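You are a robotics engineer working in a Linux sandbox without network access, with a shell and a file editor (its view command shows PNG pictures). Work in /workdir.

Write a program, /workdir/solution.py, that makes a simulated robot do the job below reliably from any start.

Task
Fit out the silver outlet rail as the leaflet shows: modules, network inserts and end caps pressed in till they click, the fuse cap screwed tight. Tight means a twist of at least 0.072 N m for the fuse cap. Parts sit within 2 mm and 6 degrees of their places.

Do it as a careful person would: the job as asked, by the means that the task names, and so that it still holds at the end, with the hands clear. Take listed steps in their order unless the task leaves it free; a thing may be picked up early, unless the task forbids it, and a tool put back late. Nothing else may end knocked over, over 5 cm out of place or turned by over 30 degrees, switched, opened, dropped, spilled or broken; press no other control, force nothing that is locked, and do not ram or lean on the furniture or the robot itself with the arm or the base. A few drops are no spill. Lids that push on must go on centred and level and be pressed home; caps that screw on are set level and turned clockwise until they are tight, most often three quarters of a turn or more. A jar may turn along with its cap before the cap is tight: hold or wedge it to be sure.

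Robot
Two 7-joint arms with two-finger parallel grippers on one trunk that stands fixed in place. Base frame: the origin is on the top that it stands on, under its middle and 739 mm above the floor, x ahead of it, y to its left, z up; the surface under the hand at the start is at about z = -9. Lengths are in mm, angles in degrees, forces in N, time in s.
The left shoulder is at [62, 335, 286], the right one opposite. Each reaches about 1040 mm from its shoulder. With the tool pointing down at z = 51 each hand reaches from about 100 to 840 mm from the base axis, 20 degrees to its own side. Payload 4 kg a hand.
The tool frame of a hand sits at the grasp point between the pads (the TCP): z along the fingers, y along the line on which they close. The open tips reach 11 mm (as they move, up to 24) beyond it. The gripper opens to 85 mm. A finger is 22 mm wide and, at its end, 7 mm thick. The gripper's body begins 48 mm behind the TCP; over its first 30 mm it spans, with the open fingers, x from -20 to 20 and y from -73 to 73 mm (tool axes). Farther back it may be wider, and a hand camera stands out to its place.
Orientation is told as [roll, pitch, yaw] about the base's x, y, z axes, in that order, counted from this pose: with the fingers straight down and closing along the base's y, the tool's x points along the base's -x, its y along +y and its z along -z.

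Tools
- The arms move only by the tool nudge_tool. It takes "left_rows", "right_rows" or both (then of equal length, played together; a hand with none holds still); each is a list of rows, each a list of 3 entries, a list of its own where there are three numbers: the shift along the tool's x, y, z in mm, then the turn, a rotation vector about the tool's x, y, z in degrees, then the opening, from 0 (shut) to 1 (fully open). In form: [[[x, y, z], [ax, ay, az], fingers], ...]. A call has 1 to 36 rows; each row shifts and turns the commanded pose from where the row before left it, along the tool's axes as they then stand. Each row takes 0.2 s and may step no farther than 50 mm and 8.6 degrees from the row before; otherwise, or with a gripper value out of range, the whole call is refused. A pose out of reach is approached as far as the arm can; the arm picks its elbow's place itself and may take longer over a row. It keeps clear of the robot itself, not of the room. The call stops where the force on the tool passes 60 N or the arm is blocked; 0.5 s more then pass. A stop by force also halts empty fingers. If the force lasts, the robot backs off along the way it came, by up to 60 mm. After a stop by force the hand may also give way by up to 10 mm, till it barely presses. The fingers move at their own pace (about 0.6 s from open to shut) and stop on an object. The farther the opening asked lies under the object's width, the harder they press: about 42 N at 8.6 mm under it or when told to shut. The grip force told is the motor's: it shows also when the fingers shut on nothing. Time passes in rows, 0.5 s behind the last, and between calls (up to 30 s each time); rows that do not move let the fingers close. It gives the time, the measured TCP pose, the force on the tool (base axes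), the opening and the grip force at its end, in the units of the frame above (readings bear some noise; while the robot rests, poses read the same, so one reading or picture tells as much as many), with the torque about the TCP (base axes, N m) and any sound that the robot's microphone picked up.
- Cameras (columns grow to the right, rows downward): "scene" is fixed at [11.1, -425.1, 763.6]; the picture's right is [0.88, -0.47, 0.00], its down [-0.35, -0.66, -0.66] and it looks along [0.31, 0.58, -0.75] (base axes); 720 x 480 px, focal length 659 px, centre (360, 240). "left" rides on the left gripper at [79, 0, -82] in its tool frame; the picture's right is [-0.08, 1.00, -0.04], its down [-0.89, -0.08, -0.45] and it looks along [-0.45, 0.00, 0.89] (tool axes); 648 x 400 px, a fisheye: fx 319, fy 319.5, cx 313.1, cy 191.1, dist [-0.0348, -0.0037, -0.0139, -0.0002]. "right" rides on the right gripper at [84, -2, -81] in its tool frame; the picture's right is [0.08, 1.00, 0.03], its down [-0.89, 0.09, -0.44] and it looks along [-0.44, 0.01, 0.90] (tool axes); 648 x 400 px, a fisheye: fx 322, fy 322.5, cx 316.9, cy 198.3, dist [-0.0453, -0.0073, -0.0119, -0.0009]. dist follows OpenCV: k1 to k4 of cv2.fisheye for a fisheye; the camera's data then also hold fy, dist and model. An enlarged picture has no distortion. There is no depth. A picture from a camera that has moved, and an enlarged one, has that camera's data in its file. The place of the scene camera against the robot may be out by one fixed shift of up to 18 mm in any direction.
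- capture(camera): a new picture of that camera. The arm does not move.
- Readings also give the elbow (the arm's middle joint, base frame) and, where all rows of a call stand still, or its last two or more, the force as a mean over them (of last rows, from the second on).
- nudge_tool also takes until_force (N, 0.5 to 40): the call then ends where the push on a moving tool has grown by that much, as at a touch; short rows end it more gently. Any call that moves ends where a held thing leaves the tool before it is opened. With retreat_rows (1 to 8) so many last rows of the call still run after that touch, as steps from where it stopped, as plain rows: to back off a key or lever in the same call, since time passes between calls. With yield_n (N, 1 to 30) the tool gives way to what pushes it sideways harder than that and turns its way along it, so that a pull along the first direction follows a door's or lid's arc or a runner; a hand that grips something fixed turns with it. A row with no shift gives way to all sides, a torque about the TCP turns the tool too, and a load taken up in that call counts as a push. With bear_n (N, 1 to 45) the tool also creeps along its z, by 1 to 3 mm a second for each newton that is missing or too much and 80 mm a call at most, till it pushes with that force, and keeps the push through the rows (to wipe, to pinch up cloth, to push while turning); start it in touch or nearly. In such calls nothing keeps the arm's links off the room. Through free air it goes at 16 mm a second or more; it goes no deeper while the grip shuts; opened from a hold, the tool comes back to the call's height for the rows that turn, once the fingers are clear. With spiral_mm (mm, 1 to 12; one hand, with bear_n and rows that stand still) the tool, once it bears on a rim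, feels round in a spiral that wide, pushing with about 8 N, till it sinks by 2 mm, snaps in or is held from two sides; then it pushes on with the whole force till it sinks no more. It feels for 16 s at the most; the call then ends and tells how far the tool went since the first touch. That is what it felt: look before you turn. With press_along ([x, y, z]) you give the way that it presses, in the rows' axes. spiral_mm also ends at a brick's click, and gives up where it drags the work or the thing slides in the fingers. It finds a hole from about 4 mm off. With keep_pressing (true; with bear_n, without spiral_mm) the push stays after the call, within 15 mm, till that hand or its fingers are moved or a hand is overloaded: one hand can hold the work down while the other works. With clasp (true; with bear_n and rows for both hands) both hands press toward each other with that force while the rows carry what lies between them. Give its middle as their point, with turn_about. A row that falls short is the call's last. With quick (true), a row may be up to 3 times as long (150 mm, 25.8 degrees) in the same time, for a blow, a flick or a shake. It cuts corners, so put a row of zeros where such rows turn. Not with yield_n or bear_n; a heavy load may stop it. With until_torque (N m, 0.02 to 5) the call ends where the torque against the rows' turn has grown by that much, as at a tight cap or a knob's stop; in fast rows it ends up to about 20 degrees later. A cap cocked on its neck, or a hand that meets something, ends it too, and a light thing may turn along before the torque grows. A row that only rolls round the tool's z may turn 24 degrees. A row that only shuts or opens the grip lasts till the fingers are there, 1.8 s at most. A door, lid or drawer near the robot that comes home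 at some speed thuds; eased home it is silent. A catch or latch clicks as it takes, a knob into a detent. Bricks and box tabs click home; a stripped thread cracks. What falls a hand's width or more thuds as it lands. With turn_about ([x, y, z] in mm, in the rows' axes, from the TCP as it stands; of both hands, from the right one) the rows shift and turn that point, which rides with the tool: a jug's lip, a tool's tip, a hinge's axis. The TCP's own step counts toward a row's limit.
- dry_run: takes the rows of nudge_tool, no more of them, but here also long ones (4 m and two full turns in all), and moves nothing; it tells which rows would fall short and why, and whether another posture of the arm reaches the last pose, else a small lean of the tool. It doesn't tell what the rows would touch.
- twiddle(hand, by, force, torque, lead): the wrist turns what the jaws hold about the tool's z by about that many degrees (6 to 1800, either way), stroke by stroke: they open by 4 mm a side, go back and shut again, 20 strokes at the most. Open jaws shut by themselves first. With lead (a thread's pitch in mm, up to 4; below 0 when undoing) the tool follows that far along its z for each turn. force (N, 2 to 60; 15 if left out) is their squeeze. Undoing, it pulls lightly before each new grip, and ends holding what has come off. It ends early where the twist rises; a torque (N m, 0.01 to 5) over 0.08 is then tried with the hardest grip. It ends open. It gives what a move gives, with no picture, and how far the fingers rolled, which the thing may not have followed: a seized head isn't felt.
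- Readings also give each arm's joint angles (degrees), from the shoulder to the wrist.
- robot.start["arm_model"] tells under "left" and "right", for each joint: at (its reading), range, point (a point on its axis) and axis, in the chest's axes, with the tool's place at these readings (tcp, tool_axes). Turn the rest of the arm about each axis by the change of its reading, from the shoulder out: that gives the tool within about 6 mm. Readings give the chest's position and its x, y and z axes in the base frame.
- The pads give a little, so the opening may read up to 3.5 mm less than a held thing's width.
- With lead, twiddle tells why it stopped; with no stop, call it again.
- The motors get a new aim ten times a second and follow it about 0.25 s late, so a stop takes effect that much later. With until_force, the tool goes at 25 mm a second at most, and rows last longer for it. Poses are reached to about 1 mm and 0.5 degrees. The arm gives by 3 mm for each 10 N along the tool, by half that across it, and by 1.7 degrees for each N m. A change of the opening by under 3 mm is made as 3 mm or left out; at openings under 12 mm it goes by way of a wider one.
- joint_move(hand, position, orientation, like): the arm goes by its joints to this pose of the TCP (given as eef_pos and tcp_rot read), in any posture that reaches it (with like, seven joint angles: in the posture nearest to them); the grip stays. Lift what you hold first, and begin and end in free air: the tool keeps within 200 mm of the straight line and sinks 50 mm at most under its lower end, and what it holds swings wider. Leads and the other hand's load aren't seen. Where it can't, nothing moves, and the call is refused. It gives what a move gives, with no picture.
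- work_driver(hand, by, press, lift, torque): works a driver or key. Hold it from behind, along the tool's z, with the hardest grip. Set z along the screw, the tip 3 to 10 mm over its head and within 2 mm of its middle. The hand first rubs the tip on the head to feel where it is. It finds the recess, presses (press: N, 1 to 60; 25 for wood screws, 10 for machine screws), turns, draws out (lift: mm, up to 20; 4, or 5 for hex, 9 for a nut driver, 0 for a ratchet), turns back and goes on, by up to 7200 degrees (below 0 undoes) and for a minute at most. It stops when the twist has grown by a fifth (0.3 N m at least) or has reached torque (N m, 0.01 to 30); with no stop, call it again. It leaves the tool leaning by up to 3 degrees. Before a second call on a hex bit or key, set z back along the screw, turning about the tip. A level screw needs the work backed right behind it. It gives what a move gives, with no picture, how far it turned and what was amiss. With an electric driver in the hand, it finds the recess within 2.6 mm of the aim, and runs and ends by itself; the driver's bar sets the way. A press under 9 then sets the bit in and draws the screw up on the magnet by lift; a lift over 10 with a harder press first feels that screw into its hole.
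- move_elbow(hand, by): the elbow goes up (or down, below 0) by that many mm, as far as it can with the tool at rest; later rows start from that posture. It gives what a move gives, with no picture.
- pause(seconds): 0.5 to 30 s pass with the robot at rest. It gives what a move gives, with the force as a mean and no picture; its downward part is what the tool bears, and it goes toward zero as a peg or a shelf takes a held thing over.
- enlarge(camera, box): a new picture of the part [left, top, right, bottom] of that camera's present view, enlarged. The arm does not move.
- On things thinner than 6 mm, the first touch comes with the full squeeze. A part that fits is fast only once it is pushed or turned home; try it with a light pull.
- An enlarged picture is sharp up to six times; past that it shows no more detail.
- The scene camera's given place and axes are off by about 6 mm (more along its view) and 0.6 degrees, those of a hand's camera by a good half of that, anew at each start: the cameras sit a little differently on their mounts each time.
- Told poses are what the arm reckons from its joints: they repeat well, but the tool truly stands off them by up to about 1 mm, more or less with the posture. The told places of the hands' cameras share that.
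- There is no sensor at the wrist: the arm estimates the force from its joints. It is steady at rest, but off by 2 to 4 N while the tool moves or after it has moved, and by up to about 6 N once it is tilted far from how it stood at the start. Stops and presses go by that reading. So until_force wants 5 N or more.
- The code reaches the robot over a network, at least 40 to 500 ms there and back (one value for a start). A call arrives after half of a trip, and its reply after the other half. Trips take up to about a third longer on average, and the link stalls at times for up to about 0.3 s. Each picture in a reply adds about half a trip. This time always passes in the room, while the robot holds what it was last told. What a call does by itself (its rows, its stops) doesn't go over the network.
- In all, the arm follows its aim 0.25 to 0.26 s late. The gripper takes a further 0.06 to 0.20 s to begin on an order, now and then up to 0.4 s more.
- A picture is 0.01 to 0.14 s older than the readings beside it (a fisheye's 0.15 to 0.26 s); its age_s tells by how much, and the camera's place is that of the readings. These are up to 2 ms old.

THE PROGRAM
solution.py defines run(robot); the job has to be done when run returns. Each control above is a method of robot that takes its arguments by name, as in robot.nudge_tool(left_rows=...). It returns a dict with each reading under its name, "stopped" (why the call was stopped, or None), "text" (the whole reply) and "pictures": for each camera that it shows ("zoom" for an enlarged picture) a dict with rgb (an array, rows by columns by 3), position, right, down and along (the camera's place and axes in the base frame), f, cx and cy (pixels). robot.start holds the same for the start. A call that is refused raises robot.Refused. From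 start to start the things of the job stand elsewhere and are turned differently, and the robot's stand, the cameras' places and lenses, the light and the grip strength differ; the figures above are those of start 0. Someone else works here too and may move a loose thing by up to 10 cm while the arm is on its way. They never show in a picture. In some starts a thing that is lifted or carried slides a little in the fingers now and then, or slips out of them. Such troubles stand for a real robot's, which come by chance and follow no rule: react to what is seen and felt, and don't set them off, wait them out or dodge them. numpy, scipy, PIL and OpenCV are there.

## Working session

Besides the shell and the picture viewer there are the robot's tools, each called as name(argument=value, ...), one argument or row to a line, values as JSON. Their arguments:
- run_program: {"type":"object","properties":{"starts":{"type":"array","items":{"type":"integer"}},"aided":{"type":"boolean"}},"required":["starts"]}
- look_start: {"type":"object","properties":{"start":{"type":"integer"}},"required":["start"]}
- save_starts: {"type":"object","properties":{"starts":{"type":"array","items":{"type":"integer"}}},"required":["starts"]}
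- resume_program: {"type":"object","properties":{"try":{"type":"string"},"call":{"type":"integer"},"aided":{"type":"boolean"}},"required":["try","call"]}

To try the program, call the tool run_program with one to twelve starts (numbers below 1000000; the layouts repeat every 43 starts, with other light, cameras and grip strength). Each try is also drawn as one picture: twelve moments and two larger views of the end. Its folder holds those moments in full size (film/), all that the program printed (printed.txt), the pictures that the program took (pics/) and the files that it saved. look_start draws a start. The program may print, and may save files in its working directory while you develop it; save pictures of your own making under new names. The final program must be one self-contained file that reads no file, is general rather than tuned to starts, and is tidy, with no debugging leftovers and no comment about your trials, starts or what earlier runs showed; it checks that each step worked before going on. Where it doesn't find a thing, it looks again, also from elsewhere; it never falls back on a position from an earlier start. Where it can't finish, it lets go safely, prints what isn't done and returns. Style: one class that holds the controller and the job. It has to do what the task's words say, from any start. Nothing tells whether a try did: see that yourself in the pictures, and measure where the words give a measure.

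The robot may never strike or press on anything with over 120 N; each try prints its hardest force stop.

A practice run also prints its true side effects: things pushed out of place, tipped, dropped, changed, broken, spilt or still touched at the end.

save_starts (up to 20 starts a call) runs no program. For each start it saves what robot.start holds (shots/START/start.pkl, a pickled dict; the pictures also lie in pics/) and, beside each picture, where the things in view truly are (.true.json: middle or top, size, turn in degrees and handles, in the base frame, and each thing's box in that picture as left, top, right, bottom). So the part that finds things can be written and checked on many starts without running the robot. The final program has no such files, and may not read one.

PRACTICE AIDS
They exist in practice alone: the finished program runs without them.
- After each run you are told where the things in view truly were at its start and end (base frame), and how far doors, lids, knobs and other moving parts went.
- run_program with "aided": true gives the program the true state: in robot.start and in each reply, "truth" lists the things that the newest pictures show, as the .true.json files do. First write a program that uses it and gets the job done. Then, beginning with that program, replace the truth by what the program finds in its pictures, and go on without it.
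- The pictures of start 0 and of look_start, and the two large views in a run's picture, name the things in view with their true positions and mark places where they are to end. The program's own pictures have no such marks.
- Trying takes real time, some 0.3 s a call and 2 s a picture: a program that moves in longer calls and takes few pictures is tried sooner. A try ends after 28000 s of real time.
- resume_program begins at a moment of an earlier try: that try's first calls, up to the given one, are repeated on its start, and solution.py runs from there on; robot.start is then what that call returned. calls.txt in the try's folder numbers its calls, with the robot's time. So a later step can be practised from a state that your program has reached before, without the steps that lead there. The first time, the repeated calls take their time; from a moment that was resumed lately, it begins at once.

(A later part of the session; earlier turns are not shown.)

```bash
cd /workdir && cat src/m_controller.py src/n_looking.py
```

```text
class Setback(Exception):
    """A step did not work out."""


class Refusal(Setback):
    """The robot would not take a command."""


class RailFitter:
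    def __init__(self, robot):
        self.robot, self.state = robot, robot.start
        self.random = np.random.default_rng(0)
        self.asked = dict.fromkeys(MIRROR, WIDEST)
        self.load = {hand: [] for hand in MIRROR}
        self.room, self.attainable, self.ceiling = [], {}, 100.0
        self.berths, self.parked = {}, set()
        self.refused = {hand: np.zeros((0, 7)) for hand in MIRROR}
        self.mounts = {camera: np.eye(4) for camera in ('scene', 'left', 'right')}
        self.brackets = {hand: inverse(self.tool(hand)) @ make_view(robot.start['pictures'][hand]).told
                         for hand in MIRROR}
        self.greys = {}
        self.board = self.rail = self.bare_rail = self.scale = None
        self.seats, self.parts = [], []
        self.doubted, self.shunned, self.memo = [], [], {}
        self.clicked = False

    # ----- The controller -----

    def tool(self, hand):
        axes = Rotation.from_euler('xyz', self.state[f'{hand}_tcp_rot'], degrees=True).as_matrix() @ DOWN
        return frame(self.state[f'{hand}_eef_pos'], axes)

    def joints(self, hand):
        return np.array(self.state[f'{hand}_joint angles'], float)

    def opening(self, hand):
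        return self.state[f'{hand}_opening']

    def force(self, hand):
        return np.array(self.state[f'{hand}_contact_force'], float)

    def arm(self, hand):
        return arm_boxes(hand, self.joints(hand), self.opening(hand))

    def carried(self, hand):
        return gripper_boxes(self.opening(hand)) + self.load[hand]

    def hands(self):
        """The hands, the one that is at work first."""
        return sorted(MIRROR, key=lambda hand: hand in self.parked)

    def command(self, control, **arguments):
        """Calls a control and takes note of what it tells. Gives the reason why it stopped early, if it did."""
        try:
            self.state = {**self.state, **getattr(self.robot, control)(**arguments)}
        except self.robot.Refused as refusal:
            raise Refusal(f'{control} was refused: {refusal}') from refusal
        text = self.state['text']
        self.clicked |= bool(re.search('heard.*(snap|click)', text))
        for hand in MIRROR:
            if control != 'move_elbow' and re.search(f'{hand} (forearm|upper arm) leant', text):
                self.command('move_elbow', hand=hand, by=-40)
                raise Setback(f'the {hand} arm touched something')
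            if self.load[hand] and self.opening(hand) < self.asked[hand] + 2:
                self.load[hand] = []
                raise Setback('it slipped out of the fingers')
        return self.state['stopped']

    def play(self, hand, rows, **options):
        """Sends rows of a shift and a turn each. Tells why the robot stopped early, if it did."""
        rows = [[list(map(float, shift)), list(map(float, spin)), float(self.asked[hand] / WIDEST)]
                for shift, spin in rows]
        for first in range(0, len(rows), 36):
            if self.command('nudge_tool', **{f'{hand}_rows': rows[first:first + 36]}, **options):
                break
        return self.state['stopped']

    def steer(self, hand, poses, step=35.0, **options):
        """Moves the tool in straight lines through poses."""
        here, rows = self.tool(hand), []
        for pose in poses:
            for ahead in poses_between(here, pose, step, 8.0):
                change, here = inverse(here) @ ahead, ahead
                rows.append((change[:3, 3], turn_of(change[:3, :3])))
        return self.play(hand, rows, **options)

    def stay(self, hand, rows=1, **options):
        return self.play(hand, [(np.zeros(3), np.zeros(3))] * rows, **options)

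    def set_fingers(self, hand, opening):
        self.asked[hand] = float(np.clip(opening, 0, WIDEST))
        self.stay(hand)

    def move(self, hand, poses, step=35.0):
        """A move that is meant to go through."""
        stopped = self.steer(hand, poses, step)
        for _ in range(4):
            if max(apart(self.tool(hand), poses[-1])) > 2.5 and (not stopped or 'left the tool' in stopped):
                stopped = self.steer(hand, poses[-1:], step)
        if max(apart(self.tool(hand), poses[-1])) > 4.5:
            raise Setback(f'the {hand} hand did not arrive: {stopped}')

    def feel(self, hand, pose, step=5.0):
        """Moves to a pose unless something is touched on the way. Tells how far short it ends."""
        self.steer(hand, [pose], step, until_force=9)
        return apart(self.tool(hand), pose)[0]

    def settle(self, hand, pose, point):
        """Makes up the last mm or so by which a point that rides with the tool is off to the side."""
        for _ in range(3):
            error = (apply(pose, point) - apply(self.tool(hand), point)) * [1, 1, 0]
            if np.linalg.norm(error) > 0.7:
                self.steer(hand, [shifted(self.tool(hand), error - 0.3 * unit(error))] * 2)

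    def sink(self, hand, height, step=2.0):
        """Goes straight down to a height unless something is touched on the way. Tells how far short it ends."""
        return self.feel(hand, shifted(self.tool(hand), Z * (height - self.tool(hand)[2, 3])), step)

    def bear(self, hand, force, **options):
        """Pushes straight down."""
        self.stay(hand, 7, bear_n=force, press_along=(-self.tool(hand)[2, :3]).tolist(), **options)

    def relax(self, hand):
        """Takes back the push that the arm's give has stored."""
        if np.linalg.norm(self.force(hand)) > 8:
            self.play(hand, [(self.force(hand) @ self.tool(hand)[:3, :3] * GIVE / 2, np.zeros(3))] * 2)

    def raised(self, pose, carried):
        """The pose lifted as far as needed to pass over everything on the board."""
        return shifted(pose, Z * max(0.0, self.ceiling - lowest(placed(carried, pose))))

    def withdraw(self, hand):
        here = self.tool(hand)
        rise = (self.raised(here, self.carried(hand)) - here)[2, 3]
        if rise > 1:
            self.move(hand, [shifted(here, way_up(here) * rise)], 15)

    def route(self, start, end, carried):
        """The straight way over everything on the board, from above one pose to above another."""
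        above = self.raised(start, carried)
        return [above] + [self.raised(pose, carried) for pose in poses_between(above, end, 58, 12.5)]

    def gauge(self, hand, obstacles, carried, caution, fence=AHEAD):
        """A function that tells the leeway of postures. An arm that stands too close may draw away."""
        def spare(joints):
            return leeway(hand, joints, obstacles, carried, fence) - caution * FORESIGHT

        start = self.joints(hand)[None]
        owed = np.minimum(spare(start), 0) - 3
        return lambda joints: spare(joints) - np.minimum(owed + cdist(joints[:, :6], start[:, :6], 'chebyshev') / 2, 0)

    def strain(self, hand, joints):
        """How far postures lie from the present one and from an arm's natural bends."""
        return np.abs(joints - self.joints(hand)) @ JOINT_COST / 500 + (joints[..., [1, 5]] < 0).sum(-1)

    def postures(self, hand, poses, carried):
        """The postures in which an arm can go through poses while the other is parked, the handiest first."""
        other, joints = OTHER[hand], postures_for(hand, poses[0])
        resting = self.joints(other) if other in self.parked else self.berths[other][0]
        obstacles = self.room + arm_boxes(other, resting, WIDEST)
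        joints, room = track(hand, joints[self.attainable[hand](joints)], poses, self.gauge(hand, obstacles, carried, 1))
        return joints[np.argsort(self.strain(hand, joints) - room.clip(0, 40) / 150)]

    def travel(self, hand, poses):
        """Goes through free air to above the first pose, in a posture that also suits the later ones."""
        self.park(OTHER[hand])
        self.parked.discard(hand)
        carried = self.carried(hand)
        for caution in (0.6, 0, 0, 0, 0):
            route = [self.tool(hand)] + self.route(self.tool(hand), poses[0], carried)
            spare = self.gauge(hand, self.room + self.arm(OTHER[hand]), carried, caution)
            if len(track(hand, self.joints(hand)[None], route + poses, spare)[0]):
                return self.move(hand, route[1:])
            self.swing(hand, self.postures(hand, route[-1:] + poses, carried))
        raise Setback(f'the {hand} arm does not get there')

    def swing(self, hand, goals):
        """Moves by the joints toward one of some postures, for as long as the arm keeps to the plan.

        A hand that holds something stays low and near the straight way.
        """
        def is_free(joints):
            return (spare(joints) >= 0).all(1) & (cdist(joints[:, :6], self.refused[hand][:, :6]) > 10).all(1)

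        if len(goals) == 0:
            raise Setback(f'the {hand} arm cannot reach there')
        self.withdraw(hand)
        ends = np.array([self.tool(hand)[:3, 3], arm_chain(hand, goals[:1])[2][0, :3, 3]])
        fence = box(ends.min(0) - 90, ends.max(0) + 110) if self.load[hand] else AHEAD
        floor = box([-900, -1200, -50], [1200, 1200, self.ceiling])
        spare = self.gauge(hand, self.room + self.arm(OTHER[hand]) + [floor], self.carried(hand), 0.6, fence)
        handy = goals[self.strain(hand, goals) < self.strain(hand, goals[0]) + 0.6][:6]
        way = find_way(self.joints(hand), handy, is_free, self.random, 80) or find_way(
            self.joints(hand), goals, is_free, self.random, 400)
        if not way:
            raise Setback(f'the {hand} arm finds no way')
        with contextlib.suppress(Refusal):
            for a, b in itertools.pairwise(way):
                for joints in np.linspace(a, b, int(np.abs(b - a)[:6].max() / 45) + 2)[1:]:
                    self.assume(hand, joints)
                    if np.abs(self.joints(hand) - joints)[:4].max() > 12 and abs(joints[1]) > 15:
                        return

    def assume(self, hand, joints, halvings=2):
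        """Goes to a posture, by halves if the whole way is refused."""
        pose = arm_chain(hand, joints[None])[2][0]
        angles = Rotation.from_matrix(pose[:3, :3] @ DOWN).as_euler('xyz', degrees=True)
        try:
            stopped = self.command('joint_move', hand=hand, position=pose[:3, 3].tolist(),
                                   orientation=angles.tolist(), like=joints.tolist())
        except Refusal:
            if not halvings:
                beyond = self.joints(hand) + 12 * unit((joints - self.joints(hand)) * (np.arange(7) < 6))
                self.refused[hand] = np.vstack([self.refused[hand], beyond])
                raise
            for stage in ((self.joints(hand) + joints) / 2, joints):
                self.assume(hand, stage, halvings - 1)
        else:
            if stopped:
                raise Setback(f'the {hand} arm was stopped: {stopped}')

    def go_to_any(self, hand, poses):
        """Goes to the first of some poses that the arm can get to."""
        reachable = (pose for pose in poses if len(self.postures(hand, [pose], self.carried(hand))))
        for pose in itertools.islice(reachable, 4):
            with contextlib.suppress(Setback):
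                return self.travel(hand, [pose])
        raise Setback(f'the {hand} arm cannot get there')

    def find_berths(self, hand):
        """Postures in which an arm is off the board and out of the other's way, the best first."""
        def spare(obstacles):
            return np.vstack([leeway(hand, some, obstacles, gripper_boxes(WIDEST))
                              for some in np.array_split(joints, len(joints) // 400 + 1)])

        joints = self.random.uniform([-165, -80, -165, 50, 0, 30, 0], [165, 80, 165, 130, 0, 100, 0], (200000, 7))
        joints = joints[self.attainable[hand](joints)][:20000]
        tools = arm_chain(hand, joints)[2]
        joints = joints[(tools[:, 2, 2] < -0.75) & (tools[:, 2, 3] > self.ceiling + 70)]
        joints = joints[(spare(self.room) > [30, 200, 0, 0, 0, 60]).all(1)]
        if len(joints) == 0:
            return self.joints(hand)[None]
        work = [box([-300, -190, 0], [300, 200, 700], self.board), box([0, 0, 0], [500, -400, 700] * MIRROR[hand])]
        distance = (spare(work)[:, :2] / [1, 8]).min(1)
        bends = np.abs(joints - [-20, 30, -30, 100, 0, 70, 0]) @ JOINT_COST + 400 * (joints[:, 1] < 0)
        return joints[np.argsort(bends - 3 * distance.clip(max=90))[:6]]

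    def park(self, hand):
        """Takes an arm off to its side of the bench."""
        berths = self.berths[hand]
        for choice in (1, 1, 1, 6, 6, 6, 6):
            if hand not in self.parked:
                with contextlib.suppress(Setback):
                    self.swing(hand, berths[:choice])
                if np.abs(berths - self.joints(hand))[:, [1, 3, 5]].max(1).min() < 8 and min(
                        apart(pose, self.tool(hand))[0] for pose in arm_chain(hand, berths)[2]) < 30:
                    self.parked.add(hand)
        if hand not in self.parked:
            raise Setback(f'the {hand} arm does not get out of the way')
    # ----- What is where -----

    def pose_of(self, part):
        return self.rail @ frame(part.seat.place) if part.seat else part.pose

    def things(self, but=None):
        """The boxes of the board, the rail and every part whose place is known."""
        boxes = placed(enlarged(board_boxes(), self.scale), self.board) + placed(self.bare_rail.boxes, self.rail)
        for part in self.parts:
            if part is not but and (part.seat or part.known):
                boxes += placed(part.shape.boxes, self.pose_of(part))
        return boxes

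    def ground(self, points):
        """The height of the board or the bench under some points, with the step between them eased."""
        inner = placed(enlarged([box([-255, -115, -500], [255, 115, 500])], self.scale), self.board)
        return self.board[2, 3] - BOARD_THICKNESS * self.scale * np.clip(distance_to(inner, points) / 30, 0, 1)

    def furnish(self, leaflet, half_width):
        """Sets out what the arms have to keep clear of."""
        self.room = fixtures(shifted(self.board, -BOARD_THICKNESS * self.scale * Z))
        self.room.append(box([-half_width, -10, -120], [half_width, 305, 3], leaflet))
        self.attainable = {hand: elbow_range(hand, self.joints(hand), self.room) for hand in MIRROR}
        self.berths = self.berths or {hand: self.find_berths(hand) for hand in MIRROR}

    # ----- Looking -----

    def view_of(self, picture, camera):
        blind = [piece for hand in MIRROR for piece in self.arm(hand)[:7 if hand == camera else None]]
        view = make_view(picture, camera, blind)
        view.pose = view.told @ self.mounts[camera]
        return view

    def photo(self, hand, target, radius):
        """An enlarged picture of what lies within a radius of a point."""
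        whole = make_view(self.robot.start['pictures'][hand])
        whole.pose = self.tool(hand) @ self.brackets[hand] @ self.mounts[hand]
        rim = np.column_stack([disc(2 * radius), np.zeros(24)]) @ align(Z, whole.pose[:3, 3] - target).T
        pixels, size = project(whole, target + rim), np.array(whole.rgb.shape[1::-1])
        side = int(np.clip(np.ptp(pixels, axis=0).mean(), 70, 310))
        corner = np.clip(pixels.mean(0) - side / 2, 0, size - side).astype(int)
        reply = self.robot.enlarge(camera=hand, box=[*corner.tolist(), *(corner + side).tolist()])
        view = self.view_of(reply['pictures']['zoom'], hand)
        points = apply(self.board, np.mgrid[-255:256:15, -30:121:15, 0:1].reshape(3, -1).T * self.scale)
        points = points[in_sight(view, points)]
        if len(points) > 150:
            samples = sample(view, 2, project(view, points)[None])
            self.greys[hand] = (np.exp(np.median(samples, (0, 1))) - 40) * BOARD_TINT
        view.grey = self.greys.get(hand, view.grey)
        return view

    def viewpoint(self, hand, target, distance, yaw, tilt):
        """The tool pose that has a point in the free part of the camera's view."""
        axes = tool_axes(yaw, tilt)
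        pose = frame(target - axes @ (self.brackets[hand][:3, 3] + distance * unit(Z - X / 3.5)), axes)
        return self.raised(pose, self.carried(hand))

    def look_from(self, hand, target, distance, yaw, tilt, radius, latitude=180):
        """A picture of a point, taken as nearly as the arm allows with that yaw and tilt."""
        changes = itertools.product(range(-latitude, latitude + 1, 20), (0, -15, 15, -30, 30), (1, 0.85, 1.2))
        changes = sorted((change for change in changes if abs(change[1]) < latitude / 2),
                         key=lambda change: abs(change[0]) + 3 * abs(change[1]) + 200 * abs(change[2] - 1))
        self.go_to_any(hand, (self.viewpoint(hand, target, distance * farther, yaw + around, tilt + lean)
                              for around, lean, farther in changes))
        return self.photo(hand, target, radius)

    def look_at(self, target, distance, angles, radius, latitude=180):
        """A picture of a point by either hand, from one of some yaws and tilts: a list of one, or of none."""
        for hand, (yaw, tilt) in itertools.product(self.hands(), angles):
            with contextlib.suppress(Setback):
                return [self.look_from(hand, target, distance, yaw, tilt, radius, latitude)]
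        return []

    def tour(self, hand):
        """Pictures of the board and the rail from several sides."""
        side, facing, views = -MIRROR[hand][1], heading(self.board[:3, 1]), []
        stations = [([side * 175, 20, 0], 340, 60, -5), ([side * 110, -75, 30], 170, 75, 40),
                    ([side * 10, 60, 0], 340, 120, 0), ([side * 20, -75, 30], 190, 175, -20),
                    ([side * 175, 70, 0], 340, 190, 0), ([side * 90, -75, 30], 170, 265, 0)]
        for aim, distance, yaw, tilt in stations:
            with contextlib.suppress(Setback):
                views.append(self.look_from(hand, apply(self.board, aim), distance, facing + side * yaw, tilt,
                                            distance / 2))
        return views

    def first_sight(self):
        """Finds the board roughly, before anything moves. Gives the views that it took."""
        pictures = self.robot.start['pictures']
        for _ in range(3):
            views = [self.view_of(picture, camera) for camera, picture in pictures.items()]
            guesses = [guess for view in views for guess in board_guesses(view)]
            score, self.board, self.scale, _ = find_board(views, guesses)
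            if score > 0.42:
                return views
            for hand in MIRROR:
                self.move(hand, [shifted(self.tool(hand), [-20, 50, 0] * MIRROR[hand])])
            pictures = {camera: self.robot.capture(camera=camera)['pictures'][camera] for camera in pictures}
        raise Setback('the board is not to be seen')

    def survey(self):
        """Measures the board, the rail and the cameras' mounts, reads the leaflet and finds the parts."""
        first = self.first_sight()
        self.furnish(self.board @ frame([0, 145, 0], turn(X * 60)), 320)
        self.ceiling = self.board[2, 3] + 70
        views = self.tour('right') + self.tour('left')
        guesses = [(self.board @ frame(X * shift), self.scale) for shift in range(-45, 46, 15)]
        _, self.board, scale, mounts = find_board(first + views, guesses)
        for view in views:
            view.pose = view.told @ mounts[view.camera]
        ways_round = [self.board @ frame(RAIL_ON_BOARD * scale) @ yawed(yaw) for yaw in (0, 180)]
        rail = max(ways_round, key=lambda pose: edge_match(scaled(rail_shape(), scale), pose, views, 2)[0])
        self.rail, self.scale, finer = calibrate(rail_shape(), rail, scale, views, [4, 3, 2, 1.5, 1, 1, 0.7, 0.7], 6)
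        self.mounts, self.bare_rail = {**mounts, **finer}, scaled(rail_shape(), self.scale)
        if judge(self.bare_rail, self.rail, views).edges < 0.4:
            raise Setback('the rail is not to be seen')
        self.board[2, 3] = self.rail[2, 3]
        self.ceiling = self.rail[2, 3] + 60 * self.scale + 8
        self.seats = seats_for(self.read_leaflet(views), self.scale)
        for seat in self.seats:
            shape = scaled(part_shape(seat.kind), self.scale)
            self.parts.append(Record(kind=seat.kind, shape=shape, holds=holds_of(seat.kind, shape), pose=self.board,
                                     known=False, certain=False, seat=None, failures=[], shifts=0))
        self.spot(views, apply(self.board, [[x, y, 0] for x in (-350, 320) for y in (-130, 190)]), 60)

    def read_leaflet(self, views):
        """Finds the leaflet and tells the order of modules that it shows."""
        facing = heading(self.board[:3, 1])
        _, leaflet = find_leaflet(self.overviews(views), self.board, self.things()[2:])
        for aside, radius in ((0, 110), (40, 170), (-40, 170), (180, 170)):
            fresh = self.look_at(apply(leaflet, PLAN_ON_LEAFLET), 300, [(facing + aside, -15)], radius)
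            views += fresh
            score, leaflet = find_leaflet(self.overviews(views), self.board, self.things()[2:])
            clarity, order = read_order(fresh[0], leaflet) if fresh else (0, None)
            if score > 0.4 and clarity > 0.55:
                self.furnish(leaflet, 222)
                return order
        raise Setback('the leaflet cannot be read')

    def overviews(self, views):
        return [view for view in views if view.pose[2, 3] > self.board[2, 3] + 235] or views

    def spot(self, views, corners, margin, poses_of=lying_poses):
        """Finds, around some points, those parts whose places are not known. Dark ones come last."""
        for dark in (False, True):
            sought = [part for part in self.parts if not (part.seat or part.known) and (part.kind in DARK) == dark]
            if not sought or not views:
                continue
            area = make_area(self.overviews(views), corners, margin, 2, self.things()[2:] * (poses_of is lying_poses))
            area.grid[..., 2] = self.ground(area.grid)
            for part in sought:
                found = sightings(part.shape, poses_of(part.shape), views, area, self.things() + self.room[-1:])
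                if found:
                    gaps = [differing(part.shape, other.pose, found[0].pose) for other in found]
                    rivals = [other.weight for other, (way, angle) in zip(found, gaps) if way < 20 and angle > 30]
                    part.pose, part.known = found[0].pose, True
                    part.certain = found[0].weight - max(rivals, default=0) > 60

    def look_for(self, part):
        """Looks for a part around where it was last, then all over the bench."""
        part.known = False
        aims = [[x, y, 0] for y in (60, -170) for x in (0, -220, 200, -400)]
        last = apply(part.pose, part.shape.middle) * [1, 1, 0] + self.board[2, 3] * Z
        for aim in [last] + sorted(apply(self.board, aims), key=lambda aim: np.linalg.norm(aim - last)):
            views = []
            for around, tilt in ((0, 25), (40, -8)):
                yaw = heading(-self.tool(self.hands()[0])[:3, 0]) + around
                views += self.look_at(aim, 300, [(yaw, tilt)], 160)
            self.drop_stale(views)
            for poses_of, margin in ((lying_poses, 210), (tumbled_poses, 170)):
                self.spot(views, [aim], margin, poses_of)
                if part.known:
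                    return
        raise Setback('it is nowhere to be seen')

    def drop_stale(self, views):
        """Forgets the places of loose parts that fresh views do not show there."""
        for part in self.parts:
            if part.known and not part.seat:
                others, points = self.things(part), apply(part.pose, part.shape.spots)
                showing = [view for view in views if in_sight(view, points, others).mean() > 0.7]
                part.known = not showing or self.resight(part, showing).credible

    def resight(self, part, views):
        """A loose part as fresh views show it, if it is about where it was."""
        def fitted(pose):
            return fit_pose(part.shape, pose, views, [5, 3, 2, 1.5, 1], [2, 2, 0.4, 1.5, 1.5, 4], screens=others)

        others = self.things(part)
        return likeliest(part.shape, part.pose, fitted, 20 if part.certain else 5)

    def examine(self, part):
        """Looks at a part from both of its ends, to tell which way it lies."""
        middle, views = apply(part.pose, part.shape.middle), []
        yaw = heading(part.pose[:3, 2 if abs(part.pose[2, 2]) < 0.7 else 0])
        for toward in (yaw, yaw + 180):
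            angles = sorted([(toward, -27), (toward + 180, 52)],
                            key=lambda pair: apart(frame(axes=tool_axes(*pair)), self.tool(self.hands()[0]))[1])
            views += self.look_at(middle, 210, angles, 55, 40)
        sighting, part.certain = self.resight(part, views), True
        if sighting.credible:
            part.pose = sighting.pose

    def fitted_rail(self):
        """The rail's shape with all that is home in it."""
        return joined(self.bare_rail, [(part.shape, part.seat.place) for part in self.parts
                                       if part.seat and part.seat.done])

    def refit_rail(self, hand, views, guesses):
        """Follows the rail, which lies loose, by what is fitted in it and what shows of it past a hand's load."""
        screens = placed(enlarged(board_boxes()[2:], self.scale), self.board)
        screens += placed([(middle, half + 2) for middle, half in self.load[hand]], self.tool(hand))
        screens += [piece for part in self.parts if part.known and not part.seat
                    for piece in placed(part.shape.boxes, part.pose)]
        shape, fits = self.fitted_rail(), []
        for reaches, spread in (([2, 1.5, 1, 0.7], 1), ([9, 7, 5, 3, 2, 1.5, 1, 0.7], 5)):
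            fits += [fit_pose(shape, guess, views, reaches, [spread, spread, 0.01, 0.01, 0.01, spread / 3],
                              screens=screens) for guess in guesses]
        best = max(fits, key=lambda fit: fit.edges - 0.002 * min(apart(fit.pose, self.rail)[0], 50))
        if best.edges > 0.3:
            self.board, self.rail = best.pose @ inverse(self.rail) @ self.board, best.pose
        return best.edges > 0.3

    def find_rail(self, hand):
        """Looks for the rail from farther off, around where it was."""
        middle, yaw = self.rail[:3, 3], heading(-self.tool(hand)[:3, 0])
        views = [self.look_from(hand, apply(self.rail, X * along), 280, yaw, 10, 150) for along in (-80, 80)]
        area = make_area(views, [middle], 300 * self.scale, 2.5)
        area.grid[..., 2] = middle[2]
        poses = [frame(axes=self.rail[:3, :3]) @ yawed(yaw) for yaw in range(-20, 21)]
        found = search(self.fitted_rail(), poses, area, 0.3, 4, 130)
        self.refit_rail(hand, views, [self.rail] + [pose for _, pose in found])

    def grip_seen(self, hand, part, grip, view):
        """The tool's pose in the frame of the part that it holds, which may have slid or turned in the fingers."""
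        def fitted(pose):
            return fit_pose(part.shape, pose, [view], [4, 3, 2, 1.5, 1, 0.7, 0.7], [2, 0.7, 2, 0.7, 5, 0.7], axes)

        tool = self.tool(hand)
        held, axes = tool @ inverse(grip), tool[:3, :3]
        fits = [likeliest(part.shape, held, fitted, 20, 2)]
        if fits[0].edges < 0.6:
            pads = apply(tool, Z * (tip_reach(self.opening(hand)) - 5))
            fits += [fitted(moved(held, np.append(-Z * slide, axes[:, 1] * swing), pads))
                     for swing in (0, -10, 10, -22, 22, -35, 35) for slide in (0, 5)]
        best = max(fits, key=lambda fit: fit.weight + 10 * (fit is fits[0]))
        return inverse(best.pose) @ tool if best.edges > 0.3 else grip
```

```bash
cd /workdir && cat src/p_handling.py src/q_job.py
```

```text
    # ----- Handling -----

    def pick(self, part, plan):
        """Takes a part up, after a last look at it from just above."""
        hand = plan.hand
        self.set_fingers(hand, plan.opening)
        self.travel(hand, plan.poses)
        sighting = self.resight(part, [self.photo(hand, apply(part.pose, part.shape.middle), 60)])
        if sighting.credible:
            part.pose, turned = sighting.pose, apart(part.pose, sighting.pose)[1]
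            if turned > 25:
                raise Setback('it lies another way round')
        elif not any(apart(part.pose, pose)[0] < 4 for pose in self.doubted):
            part.known = False
            self.doubted.append(part.pose)
            raise Setback('it is not where it was')
        above, tool = descent(part.pose @ plan.grip)
        self.move(hand, [self.raised(above, self.carried(hand)), above])
        part.known = False
        if self.feel(hand, tool) > 2.5:
            raise Setback('something is in the way of the fingers')
        self.set_fingers(hand, plan.hold.width - 12 if plan.hold.width > 25 else 0)
        if not -5 < self.opening(hand) - plan.hold.width < 3:
            raise Setback('the fingers did not close on it')
        plan.grip = plan.grip @ frame(within(tool, self.tool(hand)[:3, 3]) * [1, 0, 1])
        self.load[hand] = placed(part.shape.boxes, inverse(plan.grip))
        self.move(hand, [shifted(tool, way_up(tool) * 10), above], 15)

    def check_grip(self, part, plan, view):
        """Brings a plan up to date with how its part sits in the hand."""
        before, plan.grip = plan.grip, self.grip_seen(plan.hand, part, plan.grip, view)
        self.load[plan.hand] = placed(part.shape.boxes, inverse(plan.grip))
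        if apart(before, plan.grip)[1] > 10 and lean_cost((plan.end @ plan.grip)[:3, :3]) == np.inf:
            raise Setback('it sits in the fingers the wrong way')

    def let_go(self, hand, width):
        """Opens the fingers just enough and draws them up and clear."""
        self.load[hand] = []
        self.relax(hand)
        self.set_fingers(hand, width + LETTING_GO)
        self.withdraw(hand)

    def set_down(self, part, plan):
        """Stands a held part on the board or the bench."""
        hand = plan.hand
        self.travel(hand, descent(plan.end @ plan.grip))
        view = self.photo(hand, apply(self.tool(hand) @ inverse(plan.grip), part.shape.middle), 45)
        self.check_grip(part, plan, view)
        self.move(hand, descent(plan.end @ plan.grip)[:1])
        if self.feel(hand, shifted(plan.end @ plan.grip, -2 * Z)) > 8:
            self.shunned.append(box([-25] * 3, [25] * 3, plan.end))
            raise Setback('the place to set it down is taken')
        self.let_go(hand, plan.hold.width)
        part.pose, part.known = plan.end, True

    def put_away(self, part, plan):
        """Sets a held part down wherever it can be, when what was planned for it fell through."""
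        def trouble(end):
            return 60 * lean_cost((end @ plan.grip)[:3, :3]) + apart(end @ plan.grip, here)[1]

        def suits(tool):
            return room_for(tool, 2 * Z[None], [plan.hold.width + LETTING_GO], things)[0] > 0 and len(
                self.postures(hand, descent(shifted(tool, 5 * Z)), gripper_boxes(plan.hold.width)))

        hand, here, things = plan.hand, self.tool(plan.hand), self.things(part) + self.room
        for spot in self.free_spots(part, here[:3, 3]):
            ends = [end for quarters in range(3) for rest in rests_at(part.shape, spot, quarters) for end in rest]
            ends = (end for end in sorted(ends, key=trouble) if trouble(end) < np.inf and suits(end @ plan.grip))
            for plan.end in itertools.islice(ends, bool(self.load[hand])):
                with contextlib.suppress(Setback):
                    self.set_down(part, plan)

    def line_up(self, part, plan):
        """Sees how a part sits in the hand over its seat. Gives the tool's pose that has it home."""
        hand, seated = plan.hand, inverse(self.rail) @ plan.end
        for attempt in range(3):
            self.travel(hand, [shifted(plan.end @ plan.grip, Z * lift) for lift in (40, plan.seat.stand)])
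            before, held = plan.end @ plan.grip, self.tool(hand) @ inverse(plan.grip)
            view = self.photo(hand, (apply(held, part.shape.middle) + apply(plan.end, Z * plan.seat.entry)) / 2, 62)
            self.check_grip(part, plan, view)
            lost = not self.refit_rail(hand, [view], [self.rail]) and attempt == 0
            if lost:
                self.find_rail(hand)
            plan.end = self.rail @ seated
            if not lost and max(apart(before, plan.end @ plan.grip)) < 5:
                break
        return plan.end @ plan.grip

    def set_in(self, part, plan):
        """Sets a held part into its seat, and presses it home if the hold allows."""
        hand, seat = plan.hand, plan.seat
        for _ in range(3):
            home = self.line_up(part, plan)
            lifts = np.arange(0, seat.entry, 0.5)
            gaps = room_for(home, np.outer(lifts, Z), [plan.hold.width - 2], self.things(part) + self.room)
            lowest_lift = lifts[gaps > 0.4].min(initial=seat.entry)
            if lowest_lift > seat.stand + 1:
                raise Setback('it has shifted too far in the fingers')
            self.move(hand, [shifted(home, self.rail[:3, :3] @ seat.aside + Z * (self.tool(hand) - home)[2, 3])])
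            mouth, self.clicked = shifted(home, Z * (seat.entry + 3)), False
            if self.sink(hand, mouth[2, 3], 5) < 2:
                self.settle(hand, mouth, inverse(plan.grip)[:3, 3])
                self.sink(hand, home[2, 3] + lowest_lift)
            if -4 <= (self.tool(hand) - home)[2, 3] - seat.entry < 3:
                self.bear(hand, 8, spiral_mm=3)
            if (self.tool(hand) - home)[2, 3] < seat.entry - 4:
                part.seat = seat
                if plan.presses and lowest_lift == 0 and not part.shape.round:
                    self.click(hand)
                seat.done = self.clicked and not part.shape.round
                return self.let_go(hand, plan.hold.width)
            self.withdraw(hand)
        raise Setback('it does not go in')

    def click(self, hand):
        """Presses down harder and harder until a click is heard."""
        for force in (18, 32, 45):
            if not self.clicked:
                self.bear(hand, force)
        if not self.clicked:
            self.play(hand, [(-1.2 * self.tool(hand)[2, :3], np.zeros(3))] * 2)

    def carry(self, part, plan):
        """Takes a part where the plan says. Whatever happens, the hand ends empty and clear."""
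        hand = plan.hand
        try:
            self.pick(part, plan)
            if plan.seat:
                self.set_in(part, plan)
            else:
                self.set_down(part, plan)
        except Setback:
            part.failures.append(plan)
            if self.load[hand] and not part.seat:
                part.certain = False
                self.put_away(part, plan)
            if self.load[hand] and not part.seat:
                self.sink(hand, self.board[2, 3] - 10, 5)
            if not part.known:
                part.pose = self.tool(hand) @ inverse(plan.grip)
            if self.asked[hand] < plan.hold.width:
                self.let_go(hand, max(plan.hold.width, self.opening(hand)))
            self.withdraw(hand)
            raise

    def come_over(self, part, tools, opening, roll=0):
        """Brings a hand over the first of some tool poses that it can reach and roll on from. Gives both."""
        things = self.things(part) + self.room
        for tool in tools:
            way = descent(tool, 30) + [tool @ yawed(roll)]
            for hand in self.hands() if room_for(tool, np.zeros((1, 3)), [opening], things)[0] > 1.5 else ():
                if len(self.postures(hand, way, gripper_boxes(opening))) > 1:
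                    with contextlib.suppress(Setback):
                        self.set_fingers(hand, opening)
                        self.travel(hand, way)
                        return hand, tool
        raise Setback('no hand gets to its seat')

    def unseat(self, part):
        """Gives up the belief that a part stands properly in its seat."""
        part.pose, part.known = self.pose_of(part), False
        part.seat.presses, part.seat = 0, None
        raise Setback('it does not stand in its seat')

    def press_home(self, part):
        """Presses a part that stands in its seat with the fingertips; a module either side of its face."""
        seat, module = part.seat, part.kind in PITCHES
        top = self.pose_of(part) @ frame(Z * (MODULE_HEIGHT * self.scale if module else 2 * part.shape.middle[2]))
        opening = 33 * self.scale * module
        tools = [top @ frame(X * aside, tool_axes(yaw, tilt))
                 @ frame([np.sign(tilt) * PAD_WIDTH / 2, 0, -tip_reach(opening)])
                 for tilt in (0, 10, -10, 20, -20, 30, -30, 40) for yaw in range(0, 360, 180 if module else 90)
                 for aside in (0, -3, 3)]
        here = self.tool(self.hands()[0])
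        hand, tool = self.come_over(part, sorted(tools, key=lambda tool: 20 * angle_between(tool[:3, 2], -Z)
                                                 + round(apart(tool, here)[1])), opening)
        self.settle(hand, tool, Z * tip_reach(opening))
        self.clicked, seat.presses = False, seat.presses + 1
        self.sink(hand, tool[2, 3] - 4, 4)
        there = self.clicked or -3 < (self.tool(hand) - tool)[2, 3] < seat.entry - 2
        if there:
            self.click(hand)
            seat.done = self.clicked or abs(self.tool(hand) - tool)[2, 3] < 0.75 * seat.presses
        self.relax(hand)
        self.withdraw(hand)
        if not seat.done and (not there or seat.presses > 2):
            self.unseat(part)

    def screw_tight(self, part):
        """Turns the fuse cap clockwise, a quarter of a turn at a time, until the twist has risen twice running."""
        width = 2 * part.shape.boxes[1][1][0]
        knob = apply(self.pose_of(part), Z * (11.7 * self.scale + 3.5 + tip_reach(width)))
        yaw = heading(-self.tool(self.hands()[0])[:3, 0])
        tools = [frame(knob, tool_axes(yaw + around)) for around in (0, 60, -60, 120, -120, 180)]
        hand, tool = self.come_over(part, tools, width + 10, 105)
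        if self.feel(hand, tool) < 2:
            self.settle(hand, tool, Z * tip_reach(width))
            self.set_fingers(hand, width - 7)
        there, rises = -4.5 < self.opening(hand) - width < 2, 0
        self.set_fingers(hand, width + 10)
        for _ in range(30 * there):
            spare = self.gauge(hand, self.room, self.carried(hand), 0)
            if rises == 2 or len(track(hand, self.joints(hand)[None], [tool, tool @ yawed(95)], spare)[0]) == 0:
                break
            self.move(hand, [tool])
            self.settle(hand, tool, Z * tip_reach(width))
            self.command('twiddle', hand=hand, by=90, force=25, torque=TIGHT, lead=1)
            rises = rises + 1 if 'rose to the torque' in self.state['text'] else 0
        part.seat.done = rises == 2
        self.withdraw(hand)
        if not there:
            self.unseat(part)
    # ----- The job -----

    def advance(self, seat):
        """Takes the next step toward having a seat's part home."""
        part = next((part for part in self.parts if part.seat is seat), None)
        if part and part.shape.round:
            return self.screw_tight(part)
        if part:
            return self.press_home(part)
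        place = self.rail @ frame(seat.place)
        part = min((part for part in self.parts if part.kind == seat.kind and not part.seat),
                   key=lambda part: (not part.known, apart(part.pose, place)[0]))
        if not part.known:
            self.look_for(part)
        if not part.certain:
            self.examine(part)
        if part.known:
            self.carry(*self.next_carry(part, seat))

    def complete(self, seat):
        """Works at a seat until its part is home, if the module that holds the seat is."""
        ready = all(other.done for other in self.seats if other.kind == HOSTS.get(seat.kind))
        for _ in range(12 * ready):
            try:
                if not seat.done:
                    self.advance(seat)
            except Setback as setback:
                print(f'{seat.kind}: {setback}')

    def fit_out(self):
        """Does the job, comes back to what has not worked, and ends with the hands clear."""
        for _ in range(3):
            try:
                if not self.seats:
                    self.survey()
            except Setback as setback:
                print(setback)
        for seat in self.seats * 3:
            self.complete(seat)
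        for hand in self.berths:
            with contextlib.suppress(Setback):
                self.park(hand)
        left = [seat.kind for seat in self.seats if not seat.done] if self.seats else ['everything']
        print(f'Not done: {", ".join(left)}.' if left else 'The rail is fitted out.')


def run(robot):
    RailFitter(robot).fit_out()
```

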